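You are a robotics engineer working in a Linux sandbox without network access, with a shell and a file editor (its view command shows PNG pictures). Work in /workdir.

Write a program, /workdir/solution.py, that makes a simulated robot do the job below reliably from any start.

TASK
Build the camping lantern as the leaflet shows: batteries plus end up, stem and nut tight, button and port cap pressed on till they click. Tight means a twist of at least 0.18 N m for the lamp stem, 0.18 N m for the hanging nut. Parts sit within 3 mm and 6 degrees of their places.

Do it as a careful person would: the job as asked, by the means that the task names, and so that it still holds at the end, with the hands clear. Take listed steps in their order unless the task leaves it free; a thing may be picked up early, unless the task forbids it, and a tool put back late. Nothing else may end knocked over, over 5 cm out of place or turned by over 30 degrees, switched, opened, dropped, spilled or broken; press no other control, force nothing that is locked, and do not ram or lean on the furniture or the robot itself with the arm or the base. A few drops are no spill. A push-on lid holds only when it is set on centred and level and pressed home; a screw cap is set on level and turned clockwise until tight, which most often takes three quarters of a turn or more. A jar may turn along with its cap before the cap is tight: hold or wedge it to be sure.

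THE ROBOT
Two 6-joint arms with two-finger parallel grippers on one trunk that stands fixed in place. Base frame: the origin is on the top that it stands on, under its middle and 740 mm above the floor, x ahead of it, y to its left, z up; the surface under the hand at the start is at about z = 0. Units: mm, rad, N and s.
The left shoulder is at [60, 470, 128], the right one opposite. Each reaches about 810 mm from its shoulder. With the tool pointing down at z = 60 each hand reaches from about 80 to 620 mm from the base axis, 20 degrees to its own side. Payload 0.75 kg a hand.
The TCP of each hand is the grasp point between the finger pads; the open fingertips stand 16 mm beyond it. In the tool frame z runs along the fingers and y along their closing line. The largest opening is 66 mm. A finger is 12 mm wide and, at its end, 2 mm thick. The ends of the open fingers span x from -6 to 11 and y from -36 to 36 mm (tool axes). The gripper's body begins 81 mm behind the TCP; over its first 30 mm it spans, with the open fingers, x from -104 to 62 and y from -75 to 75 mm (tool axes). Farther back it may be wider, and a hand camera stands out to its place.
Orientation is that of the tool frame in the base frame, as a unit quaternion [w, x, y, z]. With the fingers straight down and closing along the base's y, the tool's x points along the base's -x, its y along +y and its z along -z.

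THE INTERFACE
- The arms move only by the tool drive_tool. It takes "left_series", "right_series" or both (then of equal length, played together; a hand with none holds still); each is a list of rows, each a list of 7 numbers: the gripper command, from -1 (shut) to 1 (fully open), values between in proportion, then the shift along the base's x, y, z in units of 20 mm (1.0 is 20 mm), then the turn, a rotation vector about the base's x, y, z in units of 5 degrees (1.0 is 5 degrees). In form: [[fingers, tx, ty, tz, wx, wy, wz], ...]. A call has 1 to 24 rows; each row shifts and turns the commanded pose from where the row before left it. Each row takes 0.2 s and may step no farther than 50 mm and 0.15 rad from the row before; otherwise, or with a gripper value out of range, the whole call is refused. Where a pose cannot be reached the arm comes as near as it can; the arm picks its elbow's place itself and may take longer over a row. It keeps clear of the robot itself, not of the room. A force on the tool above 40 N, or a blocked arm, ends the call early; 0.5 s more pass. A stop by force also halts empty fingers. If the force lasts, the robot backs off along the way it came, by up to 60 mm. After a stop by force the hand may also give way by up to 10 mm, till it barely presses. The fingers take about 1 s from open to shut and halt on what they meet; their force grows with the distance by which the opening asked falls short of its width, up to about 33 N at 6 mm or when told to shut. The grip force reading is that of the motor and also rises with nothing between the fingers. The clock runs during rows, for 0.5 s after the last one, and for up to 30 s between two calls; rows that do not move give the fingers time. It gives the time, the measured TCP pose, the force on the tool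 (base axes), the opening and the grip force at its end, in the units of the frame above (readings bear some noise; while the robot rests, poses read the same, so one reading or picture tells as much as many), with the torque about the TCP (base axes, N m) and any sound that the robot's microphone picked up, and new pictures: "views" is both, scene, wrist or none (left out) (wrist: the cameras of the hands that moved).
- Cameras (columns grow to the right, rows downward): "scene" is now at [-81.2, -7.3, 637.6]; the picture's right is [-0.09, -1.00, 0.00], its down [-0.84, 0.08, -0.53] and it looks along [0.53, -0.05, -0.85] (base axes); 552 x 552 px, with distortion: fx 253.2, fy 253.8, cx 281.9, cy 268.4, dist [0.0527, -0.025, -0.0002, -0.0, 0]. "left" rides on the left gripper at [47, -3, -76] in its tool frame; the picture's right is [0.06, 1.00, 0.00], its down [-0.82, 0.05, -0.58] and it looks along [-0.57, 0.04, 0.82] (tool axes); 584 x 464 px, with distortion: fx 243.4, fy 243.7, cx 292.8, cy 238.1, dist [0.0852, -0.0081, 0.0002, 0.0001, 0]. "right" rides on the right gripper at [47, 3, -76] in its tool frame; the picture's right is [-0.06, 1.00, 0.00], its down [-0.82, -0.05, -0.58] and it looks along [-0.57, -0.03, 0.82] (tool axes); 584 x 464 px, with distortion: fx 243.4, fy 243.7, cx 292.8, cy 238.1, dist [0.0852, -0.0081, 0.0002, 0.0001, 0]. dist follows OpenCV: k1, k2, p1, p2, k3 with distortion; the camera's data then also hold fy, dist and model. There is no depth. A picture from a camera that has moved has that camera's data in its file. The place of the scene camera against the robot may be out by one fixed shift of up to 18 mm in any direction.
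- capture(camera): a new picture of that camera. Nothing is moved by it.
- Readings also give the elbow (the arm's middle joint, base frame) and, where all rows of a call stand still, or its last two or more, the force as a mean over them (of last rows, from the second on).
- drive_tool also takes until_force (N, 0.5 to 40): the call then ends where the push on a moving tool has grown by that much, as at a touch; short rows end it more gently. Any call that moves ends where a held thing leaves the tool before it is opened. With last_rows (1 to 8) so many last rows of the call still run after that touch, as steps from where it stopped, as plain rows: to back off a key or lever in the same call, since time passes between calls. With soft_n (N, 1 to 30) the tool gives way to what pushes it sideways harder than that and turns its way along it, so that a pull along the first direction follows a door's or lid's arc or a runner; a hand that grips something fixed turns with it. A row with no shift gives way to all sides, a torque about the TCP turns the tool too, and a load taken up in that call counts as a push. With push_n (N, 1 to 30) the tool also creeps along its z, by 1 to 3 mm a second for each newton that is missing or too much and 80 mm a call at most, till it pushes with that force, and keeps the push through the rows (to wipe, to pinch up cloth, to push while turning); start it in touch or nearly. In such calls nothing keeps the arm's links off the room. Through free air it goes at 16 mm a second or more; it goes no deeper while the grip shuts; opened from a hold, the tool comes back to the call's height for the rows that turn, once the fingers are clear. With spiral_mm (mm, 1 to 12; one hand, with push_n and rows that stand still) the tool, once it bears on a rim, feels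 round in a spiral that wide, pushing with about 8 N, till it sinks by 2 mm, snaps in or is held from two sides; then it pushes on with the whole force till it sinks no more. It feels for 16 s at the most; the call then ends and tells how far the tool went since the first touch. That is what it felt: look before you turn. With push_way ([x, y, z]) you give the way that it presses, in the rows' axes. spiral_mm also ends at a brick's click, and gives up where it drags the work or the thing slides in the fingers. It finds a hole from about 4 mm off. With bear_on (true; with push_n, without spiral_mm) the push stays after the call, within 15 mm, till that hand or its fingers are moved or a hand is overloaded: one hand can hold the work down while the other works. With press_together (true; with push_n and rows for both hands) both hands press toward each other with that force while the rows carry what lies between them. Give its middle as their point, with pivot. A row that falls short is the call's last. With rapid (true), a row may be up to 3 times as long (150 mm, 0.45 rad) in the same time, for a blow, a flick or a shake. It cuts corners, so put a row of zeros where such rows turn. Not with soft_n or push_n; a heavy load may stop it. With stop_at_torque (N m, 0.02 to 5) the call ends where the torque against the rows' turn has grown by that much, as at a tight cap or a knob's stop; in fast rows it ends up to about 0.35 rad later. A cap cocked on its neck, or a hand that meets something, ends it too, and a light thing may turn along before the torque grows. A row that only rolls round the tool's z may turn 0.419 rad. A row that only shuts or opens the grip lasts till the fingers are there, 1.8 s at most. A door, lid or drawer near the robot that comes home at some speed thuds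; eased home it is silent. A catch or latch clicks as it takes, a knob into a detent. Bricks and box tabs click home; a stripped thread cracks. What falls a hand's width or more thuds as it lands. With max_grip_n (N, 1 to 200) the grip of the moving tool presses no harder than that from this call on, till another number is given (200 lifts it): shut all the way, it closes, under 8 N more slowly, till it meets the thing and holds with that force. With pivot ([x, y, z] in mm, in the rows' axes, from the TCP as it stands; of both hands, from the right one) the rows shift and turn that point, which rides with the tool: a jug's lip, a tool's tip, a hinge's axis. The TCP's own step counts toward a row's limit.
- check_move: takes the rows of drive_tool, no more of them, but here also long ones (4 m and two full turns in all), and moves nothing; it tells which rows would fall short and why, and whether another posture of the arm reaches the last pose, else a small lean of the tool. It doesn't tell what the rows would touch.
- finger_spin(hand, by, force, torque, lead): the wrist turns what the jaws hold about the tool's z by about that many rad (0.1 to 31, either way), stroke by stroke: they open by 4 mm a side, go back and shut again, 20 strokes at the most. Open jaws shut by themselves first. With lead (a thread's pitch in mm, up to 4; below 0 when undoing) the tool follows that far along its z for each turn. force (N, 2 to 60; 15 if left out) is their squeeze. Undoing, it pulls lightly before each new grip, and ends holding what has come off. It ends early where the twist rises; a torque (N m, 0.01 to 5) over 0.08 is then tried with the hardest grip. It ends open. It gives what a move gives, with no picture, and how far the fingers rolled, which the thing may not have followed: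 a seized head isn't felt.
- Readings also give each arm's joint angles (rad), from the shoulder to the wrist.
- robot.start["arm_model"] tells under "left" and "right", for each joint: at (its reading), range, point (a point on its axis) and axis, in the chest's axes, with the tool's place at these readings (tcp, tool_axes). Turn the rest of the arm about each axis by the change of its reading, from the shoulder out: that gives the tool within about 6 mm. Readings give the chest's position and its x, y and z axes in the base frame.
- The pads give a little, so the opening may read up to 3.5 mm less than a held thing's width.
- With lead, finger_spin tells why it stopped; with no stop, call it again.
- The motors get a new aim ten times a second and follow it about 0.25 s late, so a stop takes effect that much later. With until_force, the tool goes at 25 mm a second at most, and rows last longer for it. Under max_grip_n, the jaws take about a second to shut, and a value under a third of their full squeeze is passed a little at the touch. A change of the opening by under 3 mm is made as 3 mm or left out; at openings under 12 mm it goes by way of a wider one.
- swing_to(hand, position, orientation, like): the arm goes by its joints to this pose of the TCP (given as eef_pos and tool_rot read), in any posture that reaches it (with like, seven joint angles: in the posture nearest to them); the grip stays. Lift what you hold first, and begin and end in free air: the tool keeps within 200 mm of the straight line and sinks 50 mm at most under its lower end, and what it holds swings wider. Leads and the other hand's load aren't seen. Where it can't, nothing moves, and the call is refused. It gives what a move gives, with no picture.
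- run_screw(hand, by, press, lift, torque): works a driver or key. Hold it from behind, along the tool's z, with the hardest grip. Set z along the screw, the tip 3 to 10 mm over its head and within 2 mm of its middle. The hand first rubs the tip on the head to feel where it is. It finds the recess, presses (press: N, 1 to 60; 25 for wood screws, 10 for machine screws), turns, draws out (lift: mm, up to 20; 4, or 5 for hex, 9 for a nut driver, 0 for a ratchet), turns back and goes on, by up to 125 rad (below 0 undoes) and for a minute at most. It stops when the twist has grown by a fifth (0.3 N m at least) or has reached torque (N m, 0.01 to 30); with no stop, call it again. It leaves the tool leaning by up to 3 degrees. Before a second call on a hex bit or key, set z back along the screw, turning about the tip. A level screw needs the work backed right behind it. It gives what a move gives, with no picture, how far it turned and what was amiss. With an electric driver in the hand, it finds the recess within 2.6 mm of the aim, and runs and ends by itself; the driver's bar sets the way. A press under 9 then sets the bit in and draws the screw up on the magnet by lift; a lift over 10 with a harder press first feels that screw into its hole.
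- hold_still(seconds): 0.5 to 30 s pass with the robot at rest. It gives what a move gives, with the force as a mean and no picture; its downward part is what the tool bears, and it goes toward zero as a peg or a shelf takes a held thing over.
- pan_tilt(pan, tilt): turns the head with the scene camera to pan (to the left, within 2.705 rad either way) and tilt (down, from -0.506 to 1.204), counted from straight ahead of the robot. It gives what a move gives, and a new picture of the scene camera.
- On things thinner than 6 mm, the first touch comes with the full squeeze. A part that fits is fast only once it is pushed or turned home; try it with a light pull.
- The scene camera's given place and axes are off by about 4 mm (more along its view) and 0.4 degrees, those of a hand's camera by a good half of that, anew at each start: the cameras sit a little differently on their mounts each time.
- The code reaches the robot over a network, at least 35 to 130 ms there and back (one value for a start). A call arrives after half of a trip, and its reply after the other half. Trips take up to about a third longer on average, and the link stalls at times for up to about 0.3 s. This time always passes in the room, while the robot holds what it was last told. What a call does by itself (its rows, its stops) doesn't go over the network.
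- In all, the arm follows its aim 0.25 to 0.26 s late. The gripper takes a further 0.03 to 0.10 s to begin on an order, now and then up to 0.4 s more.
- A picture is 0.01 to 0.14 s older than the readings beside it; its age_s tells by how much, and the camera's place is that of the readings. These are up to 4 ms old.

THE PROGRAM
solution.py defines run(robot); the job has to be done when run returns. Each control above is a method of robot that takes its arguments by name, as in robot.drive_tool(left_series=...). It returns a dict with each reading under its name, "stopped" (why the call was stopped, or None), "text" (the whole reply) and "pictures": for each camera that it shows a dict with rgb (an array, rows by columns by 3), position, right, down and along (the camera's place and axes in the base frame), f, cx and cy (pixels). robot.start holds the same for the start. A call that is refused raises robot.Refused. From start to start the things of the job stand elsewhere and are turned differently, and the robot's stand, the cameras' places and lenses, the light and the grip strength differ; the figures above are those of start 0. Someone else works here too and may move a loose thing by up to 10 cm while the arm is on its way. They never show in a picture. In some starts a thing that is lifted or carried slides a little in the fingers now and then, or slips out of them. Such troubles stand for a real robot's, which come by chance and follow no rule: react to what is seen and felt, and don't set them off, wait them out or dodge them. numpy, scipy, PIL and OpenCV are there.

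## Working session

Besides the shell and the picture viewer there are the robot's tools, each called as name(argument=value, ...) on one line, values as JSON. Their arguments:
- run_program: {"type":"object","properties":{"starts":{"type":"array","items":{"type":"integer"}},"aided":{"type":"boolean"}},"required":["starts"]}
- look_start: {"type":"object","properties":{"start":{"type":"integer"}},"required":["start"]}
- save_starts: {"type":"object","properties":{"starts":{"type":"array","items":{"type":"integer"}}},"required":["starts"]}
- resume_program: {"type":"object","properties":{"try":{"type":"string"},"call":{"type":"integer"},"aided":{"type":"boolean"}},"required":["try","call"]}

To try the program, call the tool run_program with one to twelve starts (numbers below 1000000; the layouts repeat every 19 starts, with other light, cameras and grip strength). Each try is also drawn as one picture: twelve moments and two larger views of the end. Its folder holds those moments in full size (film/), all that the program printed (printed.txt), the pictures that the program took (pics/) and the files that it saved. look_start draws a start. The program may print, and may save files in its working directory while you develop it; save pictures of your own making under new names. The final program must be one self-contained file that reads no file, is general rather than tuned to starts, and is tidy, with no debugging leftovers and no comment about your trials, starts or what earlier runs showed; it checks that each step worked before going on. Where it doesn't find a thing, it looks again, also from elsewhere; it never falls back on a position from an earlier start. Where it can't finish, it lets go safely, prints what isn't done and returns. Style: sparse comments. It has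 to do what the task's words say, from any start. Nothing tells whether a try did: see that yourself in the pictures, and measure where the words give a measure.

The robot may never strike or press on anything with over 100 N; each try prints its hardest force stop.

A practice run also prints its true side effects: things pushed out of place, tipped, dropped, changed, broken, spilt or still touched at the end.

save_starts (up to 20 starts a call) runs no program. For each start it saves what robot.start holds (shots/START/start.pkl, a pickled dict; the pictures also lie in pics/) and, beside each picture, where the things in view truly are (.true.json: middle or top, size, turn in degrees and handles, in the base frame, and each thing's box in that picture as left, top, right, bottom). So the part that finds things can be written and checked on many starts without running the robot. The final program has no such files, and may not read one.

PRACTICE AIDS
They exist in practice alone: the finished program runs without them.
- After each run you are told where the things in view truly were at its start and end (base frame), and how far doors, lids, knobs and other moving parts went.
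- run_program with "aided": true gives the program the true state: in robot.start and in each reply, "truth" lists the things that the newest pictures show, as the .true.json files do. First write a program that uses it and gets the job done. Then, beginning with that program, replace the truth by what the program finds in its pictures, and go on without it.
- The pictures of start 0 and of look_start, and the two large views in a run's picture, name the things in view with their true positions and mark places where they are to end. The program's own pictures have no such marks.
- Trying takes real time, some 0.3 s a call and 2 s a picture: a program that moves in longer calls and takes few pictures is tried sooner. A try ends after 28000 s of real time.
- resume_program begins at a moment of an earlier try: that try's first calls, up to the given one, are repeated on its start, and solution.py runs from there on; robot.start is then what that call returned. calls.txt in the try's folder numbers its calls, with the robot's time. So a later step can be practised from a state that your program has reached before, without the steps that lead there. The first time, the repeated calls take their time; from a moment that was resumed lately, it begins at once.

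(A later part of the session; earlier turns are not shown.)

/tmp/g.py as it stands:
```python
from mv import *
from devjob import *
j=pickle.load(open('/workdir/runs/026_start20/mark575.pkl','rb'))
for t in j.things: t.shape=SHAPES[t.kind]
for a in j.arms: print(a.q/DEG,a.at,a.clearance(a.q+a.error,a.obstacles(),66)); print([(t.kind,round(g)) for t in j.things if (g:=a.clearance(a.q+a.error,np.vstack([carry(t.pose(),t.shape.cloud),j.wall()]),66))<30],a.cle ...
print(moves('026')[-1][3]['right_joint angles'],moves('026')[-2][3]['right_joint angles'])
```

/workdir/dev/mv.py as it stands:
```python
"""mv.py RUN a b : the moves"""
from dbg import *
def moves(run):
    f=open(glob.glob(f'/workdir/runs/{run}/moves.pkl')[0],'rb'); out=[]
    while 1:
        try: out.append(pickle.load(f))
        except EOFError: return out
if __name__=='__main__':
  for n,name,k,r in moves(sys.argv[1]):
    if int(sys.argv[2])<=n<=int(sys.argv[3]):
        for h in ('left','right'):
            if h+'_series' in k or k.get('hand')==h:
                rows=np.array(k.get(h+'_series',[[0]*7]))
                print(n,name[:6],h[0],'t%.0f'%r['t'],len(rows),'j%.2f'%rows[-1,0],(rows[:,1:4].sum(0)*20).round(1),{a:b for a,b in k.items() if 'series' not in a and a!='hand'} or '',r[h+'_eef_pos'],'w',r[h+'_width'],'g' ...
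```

```bash
cd /workdir; cat src/g_skills.py; cat src/i_run.py
```

```text
# ---------------------------------------------------------------- handling

GRIPS = {  # height on the thing when it stands and when it lies, width there, squeeze
    'base': (62, 0, 8, 200), 'button': (14, 12, 25, 25), 'cap': (14, 11, 18, 10), 'battery': (43, 41, 26, 200),
    'cover': (38, 0, 50, 200), 'stem': (60, 55, 25, 200), 'seal': (12.5, 0, 4.5, 200), 'diffuser': (62, 58, 36, 15),
    'globe': (96, 96, 56, 20), 'rod': (147, 145, 6, 200), 'reflector': (19.5, 0, 29, 200), 'hood': (36, 0, 44, 200),
    'nut': (14, 16, 33, 200)}
ASIDE = {'stem': (1.8, 0, 0), 'nut': (1.8, 0, 0), 'seal': (3, 27.8, 0)}


def grip_point(thing):
    return thing.shape.middle if thing.endwise else Z * GRIPS[thing.kind][int(thing.lies)]


def grip_width(thing):
    return thing.shape.height + 2 if thing.endwise else GRIPS[thing.kind][2]


def grip(kind, point, azimuth, pitch):
    """The tool pose that holds a thing with this point on its axis; the seal is held by its wall."""
    return tool_at(np.maximum(point, (-np.inf, -np.inf, 10)) + heading(azimuth) @ ASIDE.get(kind, (0, 0, 0)), azimuth, pitch)


class Handler(Lookout):
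    """Taking things up and setting them down."""

    def effort(self, arm, T, rise, width, cloud):
        """How awkward it is to come down to a tool pose from rise above it. After failures, chance has a say."""
        path = [arm.joints(shifted(T, Z * h)) for h in np.linspace(0, rise, int(rise / 25) + 2)]
        gap = all(q is not None for q in path) and min(arm.clearance(q, cloud, width) for q in path)
        if gap <= 2:
            return np.inf
        elbow, wrist = np.min(path, 0)[[2, 4]]
        return 20 / min(gap, 25) + 0.3 / min(wrist, 0.8) + 0.5 / (elbow - 0.35) + abs(path[0][5]) / 2.6 \
            + self.failures * self.chance.uniform(0, 0.7)

    def azimuths(self, arm, point):
        return self.base.yaw + (round((arm.outward(point) - self.base.yaw) / (15 * DEG)) + np.arange(-9, 10)) * 15 * DEG

    def taking(self, arm, thing, azimuth, pitch, cloud, T):
        """The effort to grip the thing at T."""
        point = carry(T, grip_point(thing))
        return self.effort(arm, grip(thing.kind, point, azimuth, pitch), self.overhead(thing) + 50, grip_width(thing) + 16, cloud)

    def overhead(self, thing):
        """How far above their grip the fingers are clear of the thing."""
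        top = GRIPS[thing.kind][2] / 2 if thing.lies else thing.shape.height - grip_point(thing)[2]
        return top + 10

    def make_way(self, arm, point):
        if norm((self.other(arm).at - point)[:2]) < 250:
            self.park(self.other(arm))

    def pick(self, arm, thing, azimuth, pitch):
        clear, point, yaw = self.overhead(thing), grip_point(thing), thing.yaw

        def above(rise):
            T = grip(thing.kind, carry(thing.pose(), point), azimuth + (thing.yaw - yaw) * thing.lies, pitch)
            return shifted(T, Z * rise)
        self.make_way(arm, thing.at)
        arm.opening = grip_width(thing) + 16
        back = shifted(above(clear + 50), -70 * np.sin(max(pitch, 0)) * level(azimuth))
        arm.travel(back if self.effort(arm, back, 0, 66, arm.obstacles()) < 8 else above(clear + 50))
        self.follow(arm, thing)
        arm.line(above(clear + 14))
        self.follow(arm, thing)
        arm.settle(above(clear + 3), within=2)
        arm.line(above(4), rest=3)
        self.look(arm, thing)
        arm.settle(above(0), within=0.7)
        thing.rest, thing.source = np.eye(4) if thing.parent else thing.pose(), (thing.parent, thing.relative())
        self.close(arm, thing)
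        if thing is not self.base:
            arm.shift(Z * 60)
            self.look(arm, thing)

    def close(self, arm, thing):
        width = grip_width(thing)
        arm.set_jaws(0, GRIPS[thing.kind][3])
        if not max(width - 6, 1) < arm.width < width + 3:
            arm.set_jaws(width + 16)
            raise Trouble(f'the {thing.kind} is not in the grip')
        thing.pass_to(arm, np.array([0.3, 2, 0.3, 0.01, 0.01, 0.01]), PAD)
        thing.pin(grip_point(thing), arm, Y, -ASIDE.get(thing.kind, (0, 0))[1], 0.3)
        arm.load, arm.held_width, thing.fitted = thing, arm.width, False

    def holding(self, arm, foot, azimuth):
        """The tool pose that stands the held thing upright with its foot at the given point."""
        T = inv(arm.load.relative())
        return upright(*foot, azimuth + PI / 2 - bearing(T[:3, 1])) @ T

    def release(self, arm, by=11):
        """Slacken the grip before opening it, so that the thing gets no kick."""
        thing, arm.load = arm.load, None
        thing.put(None, thing.pose(), np.zeros(6))
        arm.set_jaws(0, 1)
        arm.set_jaws(grip_width(thing) + (6 if thing.kind == 'seal' else by), 1)
        arm.drive([], max_grip_n=200)
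        thing.endwise = False

    def hindering(self, thing, margin, *poses):
        """What lies within margin of the thing at or between these poses; None stands for the robot itself."""
        sides = ConvexHull(np.vstack([carry(T, thing.shape.cloud)[:, :2] for T in poses])).equations
        clouds = {t: carry(t.pose(), t.shape.cloud) for t in self.things if t.known and thing not in (t, t.parent)}
        return [t for t, cloud in {None: np.vstack(FIXTURES), **clouds}.items()
                if ((cloud[:, :2] @ sides[:, :2].T + sides[:, 2]).max(1) < margin).any()]

    def drag(self, arm, T):
        """Slide the held base, which is too heavy to lift, to the pose T."""
        try:
            for _ in range(3):
                arm.line(shifted(T, Z) @ inv(self.base.relative()), step=8)
        finally:
            arm.relax()
            self.release(arm, 24)
            self.base.put(None, upright(*self.base.at[:2], 0, self.base.yaw), 4 * JOSTLE)
            arm.shift(Z * 80)
            self.park(arm)
            self.base.found = False

    def set_down(self, arm, T):
        """Put the held thing down in the pose T."""
        thing = arm.load
        self.make_way(arm, T[:3, 3])
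        arm.travel(shifted(T, Z * 60) @ inv(thing.relative()))
        self.look(arm, thing)
        arm.feed(shifted(T, Z * (35 if thing.kind == 'rod' else 12)) @ inv(thing.relative()), thing.relative()[:3, 3], 20)
        arm.feed(shifted(T, Z * -8) @ inv(thing.relative()), thing.relative()[:3, 3], 3, give=4)
        self.release(arm, 16)
        thing.put(None, T, 4 * JOSTLE * (1, 1, 1, 1, 1, thing.lies), thing.middle)
        arm.shift(Z * (self.overhead(thing) + 30))

    def lay_aside(self, arm):
        """Put the held thing back into the rack, or down on the nearest free place."""
        thing, cloud = arm.load, arm.obstacles(alone=True)
        if thing.source[0] is self.rack:
            self.set_down(arm, self.rack.pose() @ thing.source[1])
            return thing.put(*thing.source, JOSTLE)
        for T in self.places(thing, range(0, 360, 30)):
            if not self.hindering(thing, 20, T) and self.effort(arm, T @ inv(thing.relative()), 60, 66, cloud) < 8:
                return self.set_down(arm, T)
        raise Trouble(f'no room for the {thing.kind}')

    def grips(self, arm, thing, cloud):
        """The cost, azimuth and pitch of each way in which an arm can take a thing up."""
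        square = thing.yaw + thing.endwise * PI / 2
        azimuths = square + np.radians([0, -20, 20, 180, 160, 200]) if thing.lies else self.azimuths(arm, thing.at)
        for azimuth, pitch in itertools.product(azimuths, np.arange(-40, 61, 10) * DEG):
            if (cost := self.taking(arm, thing, azimuth, pitch, cloud, thing.pose())) < np.inf:
                yield cost + 2 * abs(pitch) + 10 * thing.lies * abs(np.sin(azimuth - square)), azimuth, pitch

    def move(self, thing, goals):
        """Bring the thing to the first of these poses that an arm can reach. False if there is no way."""
        clouds = {arm: arm.obstacles([thing], alone=True) for arm in self.arms}
        for thing.endwise in (False, thing.lies and thing.kind in ('battery', *PINS)):
            if grips := [(arm, *way) for arm in self.arms for way in self.grips(arm, thing, clouds[arm])]:
                break
        for T in itertools.islice(goals, 40 * bool(grips)):
            turn = rotvec(T[:3, :3] @ thing.pose()[:3, :3].T)[2]
            pull = unit(T[:3, 3] - thing.at) * (thing is self.base)  # best borne by a pad, not by friction
            costs = [cost + self.taking(arm, thing, azimuth + turn, pitch, clouds[arm], T) + abs(level(azimuth) @ pull)
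                     for arm, cost, azimuth, pitch in grips]
            if min(costs) < np.inf:
                arm, _, azimuth, pitch = grips[np.argmin(costs)]
                self.pick(arm, thing, azimuth, pitch)
                (self.drag if thing is self.base else self.set_down)(arm, T)
                self.survey()
                return True
        thing.endwise = False
        return False

    def clear_away(self, thing, distance, *poses):
        """Move a loose part to a free place at a distance from these poses."""
        if thing.tumbled:
            self.hunt(thing)
        distant = (T for T in self.places(thing) if min(apart(T, P)[0] for P in poses) > distance + thing.shape.radius)
        return self.move(thing, (T for T in distant if not self.hindering(thing, 35, T)))

    def places(self, thing, turns=(0,), step=20):
        """Poses of the thing all over the middle of the table, the nearest first."""
        rest = thing.rest if thing.parent else thing.pose()
        spots = sorted(grid(range(130, 460, step), range(-360, 361, step), [rest[2, 3]]), key=lambda p: norm(p - thing.at))
        return (frame(p, rot(Z * turn * DEG) @ rest[:3, :3]) for p in spots for turn in turns)

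    def post(self, arm, point, work, across=None):
        """Put the idle hand, clear of the other's poses of work, where it sees the point square to a direction."""
        across = np.cross(Z, work[0][:3, 1]) if across is None else across
        worker, best, chosen = self.other(arm), np.inf, None
        cloud = np.vstack([arm.obstacles()] + [worker.cloud(inverse(worker.shoulder, T, False)) for T in work]
                          + [carry(T @ worker.load.relative(), worker.load.shape.cloud) for T in work if worker.load])
        for distance, pitch, turn in itertools.product((170, 200, 240), range(70, 0, -10), range(-60, 61, 20)):
            R = heading(arm.outward(point) + turn * DEG, pitch * DEG)
            T = arm.facing(point, distance, R)
            q = arm.joints(T)
            cost = abs(turn) / 6 + abs(pitch - 45) + distance / 2 + 120 * (1 - abs(R[:, 1] @ across))
            if cost < best and q is not None and q[4] > 0.35 and T[2, 3] > 50 and arm.clearance(q, cloud, 66) > 25:
                best, chosen = cost, T
        if chosen is None:
            return self.park(arm)
        arm.opening = 66
        arm.travel(chosen)

    def hover(self, point, distance, axis=np.zeros(3)):
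        """A hand's view of the point, if possible a free one from above and square to the given axis."""
        best, chosen = np.inf, None
        for arm in self.arms:
            cloud = arm.obstacles(alone=True)
            for azimuth, pitch in itertools.product(self.azimuths(arm, point), (10, 0, 25, 40, -20)):
                T = arm.facing(point, distance, heading(azimuth, pitch * DEG))
                cost = abs(pitch - 10) / 30 + 4 * abs(level(azimuth) @ axis)
                if cost < best and (cost := cost + self.effort(arm, T, 0, 66, cloud)) < best:
                    sight = [point + 10 * Z, carry(T, arm.camera.relative()[:3, 3])]
                    rays = [(t.shape, *carry(inv(t.pose()), sight)) for t in self.things if t.known]
                    if (cost := cost + 5 * any(shape.hides(p[None], eye, 8)[0] for shape, p, eye in rays)) < best:
                        best, chosen = cost, (arm, T)
        if chosen:
            arm, T = chosen
            self.park(self.other(arm))
            arm.opening = 66
            arm.travel(T)
            return self.look(arm)[0]

    def examine(self, thing):
        """Look closely at how a thing rests, and turn it on its side if it is upside down. False if it isn't there."""
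        for _ in range(3):
            thing.found = False
            view = self.hover(thing.middle, 125 + 1.3 * thing.shape.span, thing.pose()[:3, 2] * thing.lies)
            if not view or not self.find(view, thing, 60):
                return False
            wrong = self.world.wrong_way_round(view, thing)
            if wrong and not thing.lies:
                self.lay_over(thing)
            elif wrong is not None:
                if wrong:
                    thing.swap_ends()
                thing.tumbled = False
                return True
        raise Trouble(f'the ends of the {thing.kind} cannot be told apart')

    def hunt(self, thing):
        """Search with the hands' cameras, first where the thing was last seen and then all over the table."""
        thing.tumbled, last = True, thing.middle * (1, 1, 0)
        if thing.found and self.examine(thing):
            return
        for spot in [last] + sorted(grid((120, 340, 560), (-450, -170, 170, 450), [0]), key=lambda p: norm(p - last)):
            view = self.hover(spot, 330)
            if view and self.find(view, thing) and self.examine(thing):
                return
        raise Trouble(f'the {thing.kind} is nowhere to be seen')

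    def lay_over(self, thing, pitch=55 * DEG):
        ways = [(self.taking(arm, thing, azimuth, pitch, arm.obstacles([thing], alone=True), thing.pose()), arm, azimuth)
                for arm in self.arms for azimuth in self.azimuths(arm, thing.at)]
        cost, arm, azimuth = min(ways, key=lambda way: way[0])
        if cost == np.inf:
            return self.move(thing, (T for T in self.places(thing, step=60) if not self.hindering(thing, 70, T)))
        thing.tumbled = False
        self.pick(arm, thing, azimuth, pitch)
        thing.tumbled = True
        thing.rest = frame(Z * thing.shape.radius, heading(azimuth, pitch - PI / 2) @ thing.relative()[:3, :3])
        self.lay_aside(arm)

    def calibrate(self, arm):
        """Look at the base from several sides, which shows the errors of the arm's joints."""
        self.survey()
        for turn, height in ((0, 200), (-70, 150), (70, 150)):
            azimuth = arm.outward(self.base.at) + turn * DEG
            for pitch in np.arange(0, 60, 10) * DEG:
                T = tool_at(self.base.at + Z * height - 40 * level(azimuth), azimuth, pitch)
                if self.effort(arm, T, 0, 66, arm.obstacles()) < 3:
                    arm.travel(T)
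                    self.follow(arm, self.base)
                    break




def run(robot):
    builder = Builder(robot)
    parts = list(builder.steps())
    try:
        builder.insist(builder.wake)
        for arm in builder.arms:
            builder.insist(builder.calibrate, arm)
        while parts:
            builder.insist(builder.install, parts[0])
            parts.pop(0)
    except Trouble as trouble:
        print(f"Stopped because {trouble}. Not done: {', '.join(part.kind for part in parts)}.")
    try:
        builder.insist(builder.withdraw)
    except Trouble as trouble:
        print(f'The hands could not be cleared away: {trouble}.')
```

```bash
cd /workdir; cat src/h_build.py; cat dev/sol_full.py; cat dev/ed.py
```

```text
# ---------------------------------------------------------------- building

SEATS = {  # heights of a part's foot: clear of what it goes on, where fits begin, as far as it is lowered, and home
    'button': (48, [48], 44, 41.5), 'cap': (48, [48], 44, 41.5), 'battery': (40, [40], 11, 12), 'cover': (100, [80], 41, 42),
    'stem': (100, [100], 94, 88), 'seal': (225, [], 85, 86), 'diffuser': (225, [168], 87.5, 88),
    'globe': (225, [88], 82, 78), 'rod': (72, [40], 23, 20), 'reflector': (225, [225, 178], 171, 171.5),
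    'hood': (225, [214, 180], 171.5, 172), 'nut': (225, [225], 221, 211)}
PITCHES = {'seal': [50]}
FREE_STROKES = {'stem': 3, 'nut': 5}
TIGHT = 0.33


class Builder(Handler):
    """The steps of the leaflet."""

    def spot(self, thing, z):
        return carry(self.base.pose(), (*thing.place, z))

    def foot(self, thing):
        return carry(inv(self.base.pose()), thing.at)

    def surroundings(self, arm, thing):
        return arm.obstacles([thing] + self.every('stem') * (thing.kind == 'seal'), alone=True)

    def plan(self, thing, T):
        """The arm, azimuth and pitch with which a part at T is best taken so that it can be fitted."""
        top, _, low, _ = SEATS[thing.kind]
        seat, best, chosen = self.spot(thing, low) + grip_point(thing), np.inf, None
        for arm in self.arms:
            cloud = self.surroundings(arm, thing)
            if thing.lies:
                yaw = bearing(T[:3, 2])
                ways = [([yaw], p, p + 90) for p in (-38, -30, -20, -10, 0)] + [([yaw + PI], 50, -40)]
            else:
                ways = [(self.azimuths(arm, T[:3, 3]), p, p) for p in PITCHES.get(thing.kind, (0, 10, 20, 30, 40, -10, -20))]
            for azimuths, before, after in ways:
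                cost = (abs(before) + abs(after)) * DEG
                first, take = min((self.taking(arm, thing, a, before * DEG, cloud, T), a) for a in azimuths)
                if cost + first + 1 < best:
                    second = min(self.effort(arm, grip(thing.kind, seat, a, after * DEG), top - low + 20,
                                             GRIPS[thing.kind][2] + 12, cloud) for a in self.azimuths(arm, seat))
                    if cost + first + second < best:
                        best, chosen = cost + first + second, (arm, take, before * DEG)
        return chosen

    def handy(self, point, margin=0):
        """Whether one hand can screw the nut onto a lantern there, the other help, and the rods be brought to its far side."""
        reach = [norm((point - arm.shoulder)[:2]) + margin for arm in self.arms]
        return min(reach) < 492 and max(reach) < 560 and reach[int(self.rack.at[1] < 0)] < 522 and point[0] > 160 + margin

    def corridor(self, T):
        """Poses that the base may take on its way to T, as its console swings round to trail behind."""
        now = self.base.pose()
        swing = np.cross(now[:3, 1], unit(T[:3, 3] - now[:3, 3]))[2]
        return [now] + [T @ upright(0, 0, 0, a) for a in np.linspace(min(swing, 0) - 0.5, max(swing, 0) + 0.5, 5)]

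    def loose(self, thing):
        return bool(thing) and thing.kind in SEATS and not thing.parent

    def draw_near(self):
        """Bring the base within good reach, clearing parts from its way if need be."""
        for _ in range(7):
            if self.handy(self.base.at):
                return
            goals = [(self.hindering(self.base, 12, *self.corridor(T)), T) for T in self.places(self.base) if self.handy(T[:3, 3], 12)]
            in_way, T = min(goals, key=lambda goal: sum(1 if self.loose(thing) else 99 for thing in goal[0]))
            if not in_way:
                self.move(self.base, [T for in_way, T in goals if not in_way])
            elif not any(self.clear_away(thing, 160, T, self.base.pose()) for thing in filter(self.loose, in_way)):
                return

    def compare(self, arm, jostled=0.7):
        """Look at the lantern with both hands' cameras. Returns the things that are seen."""
        self.world.state.loosen(self.base.index, jostled * JOSTLE)
        seen = {t for a in (arm, self.other(arm)) for t, there in self.look(a, self.base)[1].items() if there}
        if not any(self.base in (t, t.parent) for t in seen):
            self.base.found = False
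            raise Trouble('the base is not where it was')
        return seen

    def insert(self, arm):
        """Lower the held part to its seat."""
        thing, helper = arm.load, self.other(arm)
        top, fits, low, _ = SEATS[thing.kind]
        force = 27 if thing.kind == 'globe' else 7  # the globe drives the seal home
        slender = thing.kind == 'rod'  # it turns in the fingers if its foot is rubbed about
        seat, cloud = self.spot(thing, low), self.surroundings(arm, thing)
        cost, azimuth = min((self.effort(arm, self.holding(arm, seat, a), top - low + 20, arm.width + 10, cloud), a)
                            for a in self.azimuths(arm, seat))
        if cost == np.inf:
            self.lay_aside(arm)
            raise Trouble(f'the {thing.kind} was badly held')

        def at(z, turn=0):
            return self.holding(arm, self.spot(thing, z) + aside, azimuth + turn)

        def lower(z, step, give=7):
            return arm.feed(at(z), thing.relative()[:3, 3], step, give)

        def enter(fit):
            lower(fit + 11, 12)
            self.compare(arm)
            across, doubt = thing.doubt(self.base)
            if slender and doubt > 0.47:
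                self.post(helper, self.spot(thing, fit), work, across)
                self.compare(arm, 0)
            if lower(max(fit - 4, low), 2, force) or not fits:
                return True
            for turn in (0.15, -0.15, 0) * (thing.kind == 'hood'):  # this sweeps leaning rods under its rim
                if thing.at[2] > fit - 2.5:
                    arm.line(at(thing.at[2], turn), push_n=4, push_way=[0, 0, -1])
            if thing.at[2] > fit - 2.5 and not slender:
                arm.push(force + 1, spiral_mm=3 + attempt)
            return thing.at[2] < fit - 2.5

        def withdraw(z):
            arm.shift(Z * (z - thing.at[2]))
            self.world.state.loosen(thing.index, 3 * SLIDE)
            self.compare(arm)
        first, aside = max(fits + [low + 3]), 0
        work = [at(z) for z in np.linspace(low, top + 30, 6)]
        self.post(helper, self.spot(thing, 0.8 * first), work)
        arm.travel(at(top + 20))
        self.compare(arm)
        for fit in fits or [first]:
            for attempt in itertools.count():
                if enter(fit):
                    break
                withdraw(fit + 22 if attempt < 3 else top + 20)
                if attempt == 3:
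                    raise Trouble(f'the {thing.kind} does not go on')
                aside = level(2.4 * attempt) * 0.5 * attempt
        for harder in (force + 3, 26) if fits and not lower(low, 8, force) and not slender else ():
            if thing.at[2] > low + 3:
                arm.push(harder, spiral_mm=3)
        if thing.kind == 'globe':
            arm.push(force)
        if slender:
            self.compare(arm)
        if fits and (thing.at[2] > low + 5 or slender and norm(self.foot(thing)[:2] - thing.place) > 9):
            withdraw(top + 20)
            raise Trouble(f'the {thing.kind} does not go home')

    def fetch(self, thing):
        """Take a part up so that it can be fitted. Failing that, move it to a better place, or a neighbour away from it."""
        turns = (0, -45, 45, -90, 90, -135, 135, 180) if thing.lies else (0,)
        for self.keep_out in KEEP_OUT:
            thing.endwise = False
            way = self.plan(thing, thing.pose())
            if not way and thing.lies and thing.kind in ('diffuser', 'globe', 'rod'):
                thing.swap_ends()
                way = self.plan(thing, thing.pose())
            if way:
                return self.pick(way[0], thing, *way[1:])
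            better = (T for T in self.places(thing, turns, 60) if not self.hindering(thing, 45, T) and self.plan(thing, T))
            if self.loose(thing) and self.move(thing, better):
                raise Trouble(f'the {thing.kind} had to be moved')
        neighbours = [t for margin in (15, 40, 70) for t in self.hindering(thing, margin, thing.pose()) if self.loose(t)]
        if neighbours:
            self.clear_away(neighbours[0], 120, thing.pose())
        raise Trouble(f'the {thing.kind} is hard to get at')

    def leave(self, arm):
        thing = arm.load
        z = SEATS['globe'][3] if thing.kind == 'globe' else thing.at[2]
        self.release(arm)
        thing.put(self.base, upright(*thing.place, z), np.array([0.7, 0.7, 2, 0.025, 0.025, 0]))
        thing.fitted = True

    def balance(self, arm):
        """Leave the held rod standing straight in its hole, taking it again if it tips."""
        rod = arm.load
        for attempt in range(5):
            point = carry(rod.relative(), grip_point(rod))

            def over(z):
                return shifted(arm.pose(), self.spot(rod, z) + grip_point(rod) - carry(arm.pose(), point))
            arm.settle(over(21.5), point, 0.5)
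            arm.feed(over(19.3), point, 1.5, 3)
            self.leave(arm)
            if rod not in self.compare(arm, 1) or lean(rod.pose()) < 1.2 * DEG or attempt == 4:
                return
            arm.set_jaws(30)
            arm.settle(shifted(arm.pose(), carry(rod.pose(), grip_point(rod)) - carry(arm.pose(), PAD)), within=1)
            self.close(arm, rod)

    def put_on(self, thing):
        if thing.parent not in self.arms:
            self.fetch(thing)
        arm, self.clicks, thing.strokes = thing.parent, 0, 0
        self.insert(arm)
        (self.balance if thing.kind == 'rod' else self.leave)(arm)
        if thing.kind == 'globe':
            self.one('seal').put(self.base, upright(0, 0, thing.at[2] - 8), np.array([0.3, 0.3, 2, 0.01, 0.01, 0]))
        arm.shift(Z * 30)
        self.confirm(arm, thing)

    def confirm(self, arm, thing):
        """Make sure that a part has stayed on the lantern: if it doesn't show there, look for it on the table."""
        seen = self.compare(arm, 2.5)
        print(thing.kind, thing in seen, (self.foot(thing) - (*thing.place, 0)).round(1), round(lean(thing.pose()) / DEG, 1))
        arm.shift(Z * 15 + 45 * np.cross(Z, arm.pose()[:3, 1]) * (thing.kind == 'seal'))
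        if thing not in seen and thing.kind != 'globe':
            thing.found, thing.tumbled = False, True
            self.survey()
            thing.found, thing.fitted = True, thing.parent is self.base
            if not thing.fitted:
                raise Trouble(f'the {thing.kind} fell off')

    def approach(self, thing, z, rise, width, pitches):
        """Bring the better placed hand to rise above a height on a fitted part. Returns its arm, azimuth and pitch."""
        point, ways = self.spot(thing, z), []
        for arm in self.arms:
            cloud = arm.obstacles([thing], alone=True)
            ways += [(self.effort(arm, tool_at(point, a, p * DEG), rise, width, cloud) + 3 * p * DEG
                      + apart(arm.pose(), tool_at(point, a, p * DEG))[1] / 3 + norm(point - arm.shoulder) / 200, arm, a, p * DEG)
                     for a in self.azimuths(arm, point) for p in pitches]
        cost, arm, azimuth, pitch = min(ways, key=lambda way: way[0])
        if cost == np.inf:
            raise Trouble(f'no hand gets at the fitted {thing.kind}')
        self.post(self.other(arm), self.spot(thing, 0.8 * z), [tool_at(point + Z * h, azimuth, pitch) for h in (0, rise)])
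        arm.set_jaws(width)
        arm.travel(tool_at(point + Z * rise, azimuth, pitch))
        self.compare(arm)
        return arm, azimuth, pitch

    def press(self, thing):
        """Press the button or the cap with shut fingertips till it clicks."""
        arm, azimuth, pitch = self.approach(thing, 66, 30, 0, (0, 10, 20))
        arm.settle(shifted(tool_at(self.spot(thing, 76), azimuth, pitch), -8 * pitch * level(azimuth)), within=1)
        arm.push(30 if thing.strokes else 28)
        arm.shift(Z * 40)
        thing.strokes += 1
        if not self.clicks:
            self.confirm(arm, thing)
            if thing.strokes < 3:
                raise Trouble(f'the {thing.kind} did not click')
            print(f'The {thing.kind} was pressed three times, but no click was heard.')

    def brace(self, arm, work):
        """Hold the base down with the idle hand's fingertips, clear of the other hand's poses of work."""
        worker, best, chosen = self.other(arm), -np.inf, None
        fixed = arm.obstacles([self.base], alone=True)
        moving = np.vstack([worker.cloud(inverse(worker.shoulder, T, False)) for T in work])
        for side, pitch, turn, roll in itertools.product(range(4), (30, 40, 50, 60), range(-60, 61, 20), (0, -1, 1)):
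            point = carry(self.base.pose(), (58 + 3 * (side == 3)) * level(side * PI / 2) + Z * DECK)
            R = heading(arm.outward(point) + turn * DEG, pitch * DEG) @ rot(Z * roll * PI / 2)
            T = frame(point - R @ (5, 0, 16), R)
            q = arm.joints(T)
            if q is not None and q[4] > 0.35 and arm.joints(shifted(T, Z * 15 - 30 * R[:, 2])) is not None:
                merit = min(arm.clearance(q, fixed, 0), 6) * 5 - abs(turn) / 20 - pitch / 20 + 30
                if merit > best and (merit := merit - max(30 - arm.clearance(q, moving, 0), 0)) > best:
                    best, chosen = merit, T
        if chosen is None:
            raise Trouble('no hand can hold the base')
        arm.opening = 0
        arm.travel(shifted(chosen, Z * 15 - 30 * chosen[:3, 2]))
        arm.line(shifted(chosen, Z * 8))
        arm.settle(shifted(chosen, Z * 5), within=1)
        arm.drive([], rest=8, push_n=12, push_way=[0, 0, -1], bear_on=True)

    def twist(self, arm, angle, rows, **options):
        """Roll the wrist clockwise by an angle a row. Returns the torque against it and whether it was stopped."""
        axis = arm.reading[:3, 2]
        reply = arm.send([np.r_[0, 0, 0, axis * angle]] * rows + [REST] * 3, **options)
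        return -axis @ reply[arm.name + '_torque'], bool(reply['stopped'])

    def stroke(self, arm, pace):
        """Turn as far as the wrist allows, and gently once it gets stiff. True when the thread is tight."""
        while arm.q[5] < 2.7 - pace:
            torque, stopped = self.twist(arm, pace, min(int((2.75 - arm.q[5]) / pace), 21), stop_at_torque=0.1, push_n=3)
            for _ in range(20 * (stopped or torque > 0.15)):
                if arm.q[5] < 2.95 and self.twist(arm, 0.015, 1)[0] > TIGHT:
                    return True
        return False

    def screw(self, thing):
        height, _, width, _ = GRIPS[thing.kind]
        arm = self.approach(thing, thing.at[2] + height, 30, width + 14, (0,))[0]
        helper = self.other(arm)
        arm.line(grip(thing.kind, self.spot(thing, thing.at[2] + height + 3), bearing(-arm.pose()[:3, 0]), 0))
        self.brace(helper, [arm.pose() @ upright(0, 0, 10, a) for a in np.arange(0, 2 * PI, 0.4)])
        tight, there = False, True
        for _ in range(11):
            thing.put(self.base, upright(0, 0, thing.at[2]), np.array([0.2, 0.2, 1.5, 0.003, 0.003, 0]))
            self.twist(arm, (-2.7 - arm.q[5]) / 15, 15)
            self.world.state.loosen(self.base.index, 2 * JOSTLE)
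            self.look(arm, self.base)
            arm.settle(grip(thing.kind, carry(thing.pose(), Z * height), bearing(-arm.pose()[:3, 0]), 0))
            arm.set_jaws(0)
            if there := arm.width > width - 6:
                thing.strokes += 1
                tight = self.stroke(arm, 0.26 if thing.strokes <= FREE_STROKES[thing.kind] else 0.1)
            arm.set_jaws(width + 13)
            arm.shift(Z * 12)
            if tight or not there:
                break
        helper.shift(Z * 30 - 30 * helper.pose()[:3, 2])
        thing.put(self.base, upright(0, 0, SEATS[thing.kind][3] + 1), np.array([0.2, 0.2, 3, 0.003, 0.003, 0]))
        arm.shift(Z * 30)
        self.confirm(arm, thing)
        if not tight:
            raise Trouble(f'the {thing.kind} does not get tight')

    def install(self, thing):
        for arm in self.arms:
            if arm.load and (arm.load is not thing or thing.endwise or thing.tumbled):
                self.lay_aside(arm)
        if self.failures and not self.one('cover').fitted:
            self.base.found = False
        self.survey()
        thing.tumbled |= self.failures >= 3 and self.loose(thing)
        for wanted in [self.base] + [self.rack] * (thing.parent is self.rack) + [thing]:
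            if not wanted.found or wanted.tumbled and not wanted.parent:
                self.hunt(wanted)
        if not self.one('battery').fitted and thing.parent not in self.arms:
            self.draw_near()
        if not thing.fitted:
            self.put_on(thing)
        finish = {'button': self.press, 'cap': self.press, 'stem': self.screw, 'nut': self.screw}
        if thing.kind in finish:
            finish[thing.kind](thing)

    def recover(self):
        """Open a hand that has lost its load or was stopped at work, and see whether the load fell back into the rack."""
        for arm in self.arms:
            if (thing := arm.load) and not arm.held_width:
                self.release(arm, 24)
                thing.found, thing.tumbled = thing.source[0] is self.rack, True
                if thing.found:
                    thing.put(*thing.source, np.array([1, 1, 0, 0.03, 0.03, 0]) if thing.kind == 'rod' else 5 * JOSTLE)
                    thing.found = bool(self.look(arm, self.rack)[1].get(thing))
                arm.shift(Z * 40)
            elif not arm.load and not arm.opening and arm.width > 3:
                arm.set_jaws(arm.width + 14)

    def insist(self, step, *arguments):
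        for attempt in itertools.count():
            self.failures = min(attempt, 4)
            try:
                self.recover()
                return step(*arguments)
            except Trouble:
                if attempt == 8:
                    raise

    def withdraw(self):
        for arm in self.arms:
            if arm.load:
                self.lay_aside(arm)
        for arm in sorted(self.arms, key=lambda arm: -arm.at[2]):
            self.park(arm)

    def steps(self):
        places = {'battery': WELLS, 'rod': ROD_HOLES, **{kind: [place] for kind, place in PINS.items()}}
        for kind in SEATS:
            for thing, place in zip(self.every(kind), places.get(kind, [(0, 0)])):
                thing.place = np.array(place, float)
                yield thing
import sys; sys.path.insert(0,'/workdir/dev')
from devjob import *
import re
ST=int(re.search(r'start(\d+)',os.getcwd())[1])
DROPS={108:['button','battery','rod'],109:['cap','battery','diffuser'],110:['battery','battery','nut'],111:['button','battery','stem','rod']}.get(ST,[])
_fetch=Dev.fetch
def fetch(j,t):
    _fetch(j,t)
    if t.kind in DROPS:
        DROPS.remove(t.kind); arm=t.parent; log(j.robot.n,'TEST DROP',t.kind,loud=True)
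        if t.kind!='battery': arm.shift(Z*40); arm.shift(30*level(arm.q[0]+2.2))
        arm.opening=arm.width+5; arm.shift(Z*15+20*level(arm.q[0]+2.2)*(t.kind!='battery')); arm.set_jaws(66); arm.shift(Z*20); arm.held_width=0; raise Trouble('test drop')
Dev.fetch=fetch
def main(j):
    lantern.Builder=lambda robot:j
    lantern.run(j.robot); log('END',j.robot.n,loud=True)
def run(robot): guarded(main,robot)
def sub(f,a,b):
    f='/workdir/src/'+f if '/' not in f else f
    s=open(f).read(); assert s.count(a)==1,(f,a,s.count(a)); open(f,'w').write(s.replace(a,b))
def cut(f,a,b,new):
    """replace from the start of a up to (not including) b"""
    f='/workdir/src/'+f if '/' not in f else f
    s=open(f).read(); assert s.count(a)==1,(f,a,s.count(a)); i=s.index(a); j=s.index(b,i+1) if b else len(s); open(f,'w').write(s[:i]+new+s[j:])
```

```bash
cd /workdir; cat dev/devjob.py; cat dev/g.py dev/lay.py; cat /tmp/nf.py; ls runs | tail -30; df -h /workdir | tail -1
```

```text
from dbg import *
import time,os,lantern
def log(*a,loud=False,**k):
    with open('log.txt','a') as f: print(*a,file=f,**k)
    if loud: print(*a,**k)
lantern.print=lambda *a:log(*a,loud=len(a)==1)
class Tap:
    """logs calls; pictures go to png files"""
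    def __init__(s,robot,n=0): s.r=robot; s.start=robot.start; s.log=[('start',{},robot.start)]; s.Refused=robot.Refused; s.n=n; s.last=robot.start
    def __getattr__(s,n):
        if n.startswith('__'): raise AttributeError(n)
        def f(**k):
            s.n+=1; r=getattr(s.r,n)(**k)
            if n=='capture': s.pic=r['pictures'][k['camera']]; s.pic['truth']=r.get('truth')
            else:
                s.last=r
                with open('moves.pkl','ab') as f: pickle.dump((s.n,n,k,{a:b for a,b in r.items() if a not in('pictures',)}),f)
                extra={a:b for a,b in r.items() if not a.startswith(('left','right','chest','head','pictures','text')) and a!='t' and b}
                extra.pop('stops so far',0); extra.pop('truth',0)
                if 'until_force' in k: extra={}; log('~',end='')
                pass
                if extra: log(' ',s.n,n,' '.join(f'{a}: {str(b)[:70 if a=='stopped' else 200]}' for a,b in extra.items() if not a.startswith('stopped ')),loud=any(w in r['text'] for w in ('thud','crack','out of reach')))
            return r
        return f
def show(seen): return ' '.join(f"{'' if ok else '!'}{t.kind[:4]}:{t.support:.2f},{t.surprise:.0f}" for t,ok in seen.items() if ok is not None)
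Top=getattr(lantern,'Builder',None) or Handler
class Dev(Top):
    verbose=0
    def __getstate__(s): return {k:v for k,v in s.__dict__.items() if k!='robot'}
    def picture(s,arm=None):
        v=super().picture(arm); os.makedirs('st',exist_ok=True); p=dict(s.robot.pic); p['rgb']=cv2.imencode('.png',p['rgb'])[1]
        pickle.dump((s,arm and arm.name,p),open(f'st/{s.robot.n:04d}.pkl','wb')); return v
    def look(s,arm=None,*a,**k):
        v,seen=super().look(arm,*a,**k)
        log(' ',s.robot.n,'look',arm.name[0] if arm else 's',show(dict(list(seen.items())[:3])),' '.join('!'+t.kind[:4] for t,ok in list(seen.items())[3:] if ok is False),*[(s.foot(x.load).round(1),round(lean(x.load.pose())/DEG,1),seen.get(x.load),x.width) for x in s.arms if x.load])
        return v,seen
    def mark(s,tag=''):
        pickle.dump(s,open(f'mark{s.robot.n}.pkl','wb')); print('MARK',s.robot.n,tag)
    def say(s,arm,tag,goal=None):
        r=s.robot.last; o=''
        if tag=='dn': print('(%.1f %.1f %.1f F%.0f)'%(*(s.foot(arm.load)-(*goal,0)),r[arm.name+'_ft_force'][2]),end=''); return
        if arm.load:
            B=inv(s.base.pose())@arm.load.pose(); p=B[:3,3].copy()
            if goal is not None: p[:2]-=goal[:2]
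            o='foot %s tilt %.1f'%(p.round(1),lean(B)/DEG)
        print(' ',s.robot.n,tag,o,'w %.1f'%arm.width,'F',r[arm.name+'_ft_force'],r['stopped'] or '',r.get('sound') or r.get('sounds') or '')
def begin(robot): return Dev(Tap(robot))
def resume(robot,run,n):
    j=pickle.load(open(glob.glob(f'/workdir/runs/{run}*/mark{n}.pkl')[0],'rb')); j.robot=Tap(robot,n)
    for t in j.things: t.shape=SHAPES[t.kind]
    for a in j.arms:
        if 'left_eef_pos' in robot.start: a.read(robot.start)
    return j
def moment(run,n):
    """the job before a picture, and the view"""
    j,name,p=pickle.load(open(min(glob.glob(f'/workdir/runs/{run}/st/*.pkl'),key=lambda f:abs(int(f[-8:-4])-n)),'rb')); p['rgb']=cv2.imdecode(p['rgb'],1)
    for t in j.things: t.shape=SHAPES[t.kind]
    j.clicks=0
    for t in j.things: t.__dict__.setdefault('tumbled',False); t.__dict__.setdefault('endwise',False)
    for a in j.arms: a.__dict__.setdefault('opening',66)
    for a in j.arms: a.__dict__.setdefault('home',tool_at(np.array([310,a.shoulder[1]/470*500,290]),.12*a.shoulder[1]/470))
    class R:
        Refused=KeyError
        def capture(s,camera): return {'pictures':{camera:p}}
    for a in j.arms:
        if not hasattr(a,"sag"): a.sag=j.world.state.add(np.zeros(6)); a.lever=np.zeros(6)
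    for t in j.things:
        if 'known' in t.__dict__: t.found=t.__dict__.pop('known'); t.fitted=False
    if not j.rack.found and not j.one('stem').parent:
        for thing, place in zip(j.every('stem') + j.every('rod'), [(0, 0)] + SOCKETS): thing.put(j.rack, upright(*place, RACK_BOARD[5]), np.zeros(6)); thing.found = True
    j.keep_out=KEEP_OUT[0]; j.__dict__.setdefault('failures',0); j.__dict__.setdefault('chance',np.random.default_rng(0))
    j.robot=R(); j.__class__=Top; arm=name and j.arms[name=='right']
    return j,arm
Shape.__reduce__=lambda s:(int,())
_line=Arm.correct
def line(s,T,*a,**k):
    r=_line(s,T,*a,**k); j=s.job
    if s.load and s.load is not j.base and getattr(s.load,'place',None) is not None:
        f=j.foot(s.load)-(*s.load.place,0)
        if norm(f[:2])<30: log('(%.1f %.1f %.1f F%.0f)'%(*f,r[s.name+'_ft_force'][2]),end='')
    return r
Arm.correct=line
def wrapm(name,loud,after=None):
    if not hasattr(Top,name): return
    def f(s,*a,**k):
        d=' '.join(x.kind if isinstance(x,Thing) else x.name[0] if isinstance(x,Arm) else '%.0f'%(x/DEG) if isinstance(x,float) and name=='pick' else '' for x in a)
        log('\n%d %s %s'%(s.robot.n,name,d))
        try: r=getattr(Top,name)(s,*a,**k)
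        except Trouble as e: log(s.robot.n,name,d,'TROUBLE',str(e)[:75],loud=not getattr(e,'told',0)); e.told=1; raise
        log(s.robot.n,name,' '.join(d.split()),after(s,r,*a,**k) if after else '',loud=loud); return r
    setattr(Dev,name,f)
wrapm('pick',0,lambda s,r,arm,t,*a,**k:'w%.1f'%arm.width)
wrapm('move',1,lambda s,r,t,*a:t.at.round())
wrapm('install',0,lambda s,r,t,*a,**k:'%s tilt %.1f'%((s.foot(t)-(*t.place,0)).round(1),lean(t.pose())/DEG))
def twist(s,arm,*a,**k):
    r=Top.twist(s,arm,*a,**k); log('[%.1f %.2f%s z%.1f]'%(arm.q[5]/DEG,r[0],'S'*r[1],arm.at[2]),end=''); return r
Dev.twist=twist
wrapm('hunt',0,lambda s,r,t:'%s lean %.0f yaw %.0f'%(t.middle.round(),lean(t.pose())/DEG,t.yaw/DEG))
for n in ('lay_over','lay_aside'): wrapm(n,1)
for n in ('post','brace','park','release','approach','survey'): wrapm(n,0)
def guarded(main,robot):
    import traceback
    j=begin(robot)
    try: main(j)
    except Exception as e:
        print('FAILED',j.robot.n,repr(e),[(f.name,f.lineno) for f in traceback.extract_tb(e.__traceback__) if 'lantern' in f.filename][-4:])
    j.mark()
from lay import *
class Fake(Top):
    def survey(s): pass
    def hunt(s,t): pass
    def pick(s,arm,t,*a): s.t=t; s.a=a
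    def drag(s,arm,T): s.set_down(arm,T)
    def set_down(s,arm,T): out.append('%s%s%.0f>%s'%(s.t.kind[:3],arm.name[0].upper(),s.a[1]/DEG,T[:2,3].round().astype(int))); s.t.put(None,T,np.zeros(6))
for s in map(int,sys.argv[1:]):
    j=layout(s); j.__class__=Fake; out=[s]; t0=time.time()
    if not j.base.known: continue
    try: j.draw_near()
    except Trouble as e: out.append(e)
    out.append('(%ds)'%(time.time()-t0))
    for t in j.steps():
        p=j.plan(t,t.pose())
        for _ in range(3):
            if p: break
            try: j.fetch(t)
            except Trouble as e: out+=[e]*('hard' not in str(e) and 'moved' not in str(e))
            p=j.plan(t,t.pose())
        out.append(t.kind[:3]+':'+(p[0].name[0]+'%.0f'%(p[2]/DEG) if p else 'NONE'))
        t.put(j.base,upright(*t.place,SEATS[t.kind][3]),np.zeros(6))
    print(*out,round(time.time()-t0))
"""layout(s): the job after the first survey"""
from devjob import *
def layout(s):
    f=f'/tmp/lay{s}.pkl'
    if not os.path.exists(f):
        if s<10:
            from surv import setup
            j,v=setup(f'007_start{s}'); j.__class__=Dev
            for t in j.things: t.known or j.find(v,t)
        else: j=pickle.load(open(sorted(glob.glob(f'/workdir/runs/03[56]_start{s}/mark*.pkl'))[-1],'rb'))
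        pickle.dump(j,open(f,'wb'))
    j=pickle.load(open(f,'rb')); j.__class__=Top; j.failures=0; j.keep_out=KEEP_OUT[0]; j.chance=np.random.default_rng(0)
    for t in j.things: t.shape=SHAPES[t.kind]; t.tumbled=t.endwise=False; t.rest=np.eye(4)
    for a in j.arms: a.home=tool_at(np.array([310,a.shoulder[1]/470*500,290]),.12*a.shoulder[1]/470)
    return j
def plan_view(j,extra=(),sc=.33):
    im=np.full((int(700*sc),int(1250*sc),3),255,np.uint8); P=lambda p:np.c_[(625-p[:,1])*sc,(660-p[:,0])*sc].astype(np.int32)
    cols=dict(base=(0,150,0),hood=(0,200,100),cover=(0,200,100),battery=(255,0,0),seal=(0,0,255),button=(0,200,255),cap=(0,0,0),nut=(150,0,150),rack=(0,80,150))
    for f in FIXTURES: cv2.fillConvexPoly(im,cv2.convexHull(P(f)),(200,200,200))
    for t in j.things:
        if t.known: cv2.fillConvexPoly(im,cv2.convexHull(P(carry(t.pose(),t.shape.cloud))),cols.get(t.kind,(140,140,140)))
    for T in extra: cv2.polylines(im,[cv2.convexHull(P(carry(T,j.base.shape.cloud)))],True,(0,0,255))
    im[-1]=0; im[:,-1]=0
    return im
if __name__=='__main__':
    ims=[]
    for s in range(19):
        j=layout(s); im=plan_view(j); cv2.putText(im,'%d %d %d'%(s,*[norm((j.base.at-a.shoulder)[:2]) for a in j.arms]),(4,16),0,.5,(0,0,0)); ims.append(im)
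    tile(ims,4)
import sys; sys.path.insert(0,'/workdir/dev')
from devjob import *
from mv import moves
def at(run,n):
    """job at call n: last picture before, then readings"""
    f=max(int(f[-8:-4]) for f in glob.glob(f'/workdir/runs/{run}/st/*.pkl') if int(f[-8:-4])<=n)
    j,arm=moment(run,f); j.look(arm)
    for m,name,k,r in moves(run):
        if f<m<=n:
            for a in j.arms: a.read(r)
    return j
def why(arm,q,w):
    j=arm.job; o={}
    far=np.array([[0,0,3000.]]); base=arm.clearance(q,far,w,True); o['self']=base
    for t in j.things:
        if t.known and t is not arm.load: o[t.kind]=min(o.get(t.kind,99),arm.clearance(q,np.vstack([far,carry(t.pose(),t.shape.cloud)]),w,True))
    a=j.other(arm); o['arm']=arm.clearance(q,a.cloud(a.q+a.error),w,True); o['back']=arm.clearance(q,j.backdrop(),w,True); o['fix']=arm.clearance(q,np.vstack(FIXTURES),w,True)
    return sorted((round(v,1),k) for k,v in o.items())[:3]
class Done(Exception): pass
_t=Arm.travel
def travel(s,T):
    w=s.width if s.load else s.opening
    print(s.name,'start',(s.q+s.error).round(2),s.at.round(),why(s,s.q+s.error,w),'\n  goal',s.joints(T).round(2),T[:3,3].round(),why(s,s.joints(T),w))
    t0=time.time()
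    try: _t(s,T)
    except Trouble as e: print(e)
    print('%.1fs'%(time.time()-t0))
    raise Done
Arm.travel=travel; Arm.drive=lambda s,path,**k:print('path',len(path))
if __name__=='__main__':
  for run,n,h in (('040_start40',1130,0),('040_start108',571,1),('040_start109',573,1)):
    j=at(run,n); arm=j.arms[1-h]
    with contextlib.suppress(Done): j.brace(j.arms[h],[arm.pose() @ upright(0, 0, 10, a) for a in np.arange(0, 2 * PI, 0.4)])
  j=at('040_start40',923)
  with contextlib.suppress(Done): j.park(j.arms[0])
  with contextlib.suppress(Done): j.park(j.arms[1])
  j=at('040_start40',1296)
  with contextlib.suppress(Done): print(j.one('nut').at); j.hunt(j.one('nut'))
038_start24
038_start27
038_start28
038_start31
038_start32
038_start36
039_start104
039_start105
039_start106
039_start107
039_start21
039_start25
039_start26
039_start29
039_start30
039_start33
039_start34
039_start46
040_start108
040_start109
040_start110
040_start111
040_start23
040_start37
040_start40
040_start45
040_start48
040_start53
040_start55
040_start65
/dev/vda        252G   13G   69G  16% /
```

```bash
cd /workdir/dev; time python /tmp/nf.py
```

```text
left start [-1.78 -0.01  1.73  0.88  1.17 -1.41] [112.  37. 255.] [(17.3, 'arm'), (44.2, 'back'), (44.2, 'base')] 
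  goal [-1.05  0.04  2.32 -1.56  0.44  0.4 ] [189.  72.  85.] [(30.6, 'cover'), (36.0, 'base'), (39.8, 'battery')]
no free way for the left arm
0.6s
right start [ 1.74  0.17  1.91 -1.23  1.03  1.88] [145. -15. 167.] [(30.3, 'arm'), (30.3, 'back'), (30.3, 'base')] 
  goal [ 0.83  0.3   1.94  1.19  0.79 -0.3 ] [275. -42.  85.] [(30.2, 'cover'), (36.3, 'base'), (39.4, 'battery')]
no free way for the right arm
1.2s
right start [ 1.85 -0.01  1.92 -0.95  1.12  1.63] [ 94. -57. 204.] [(24.2, 'arm'), (24.2, 'back'), (24.2, 'base')] 
  goal [0.86 0.17 2.13 1.24 0.78 2.74] [224. -74.  85.] [(30.2, 'cover'), (36.4, 'base'), (39.7, 'battery')]
path 95
1.5s
left start [-1.3   0.6   0.79 -0.28  1.6   0.95] [155. -67. 207.] [(4.3, 'cover'), (8.2, 'globe'), (14.0, 'base')] 
  goal [ 0.12 -0.32  1.67  0.    1.79 -0.  ] [312. 500. 298.] [(60.0, 'arm'), (60.0, 'back'), (60.0, 'base')]
no free way for the left arm
0.2s
right start [ 0.74  0.16  2.34  1.43  1.02 -2.39] [ 192. -123.   76.] [(21.5, 'arm'), (28.8, 'base'), (29.3, 'cover')] 
  goal [-0.12 -0.32  1.67  0.    1.79  0.  ] [ 312. -500.  298.] [(60.0, 'arm'), (60.0, 'back'), (60.0, 'base')]
path 24
0.0s
[102.62  -8.71  16.4 ]
right start [-0.12 -0.32  1.65  0.01  1.8   0.  ] [ 314. -499.  301.] [(60.0, 'arm'), (60.0, 'back'), (60.0, 'base')] 
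  goal [ 1.6   0.17  1.95 -0.32  0.65  0.68] [ 86. -29.  76.] [(3.7, 'arm'), (3.7, 'back'), (3.7, 'base')]
no free way for the right arm
1.8s
real	0m9.929s
user	0m9.912s
sys	0m0.128s
```

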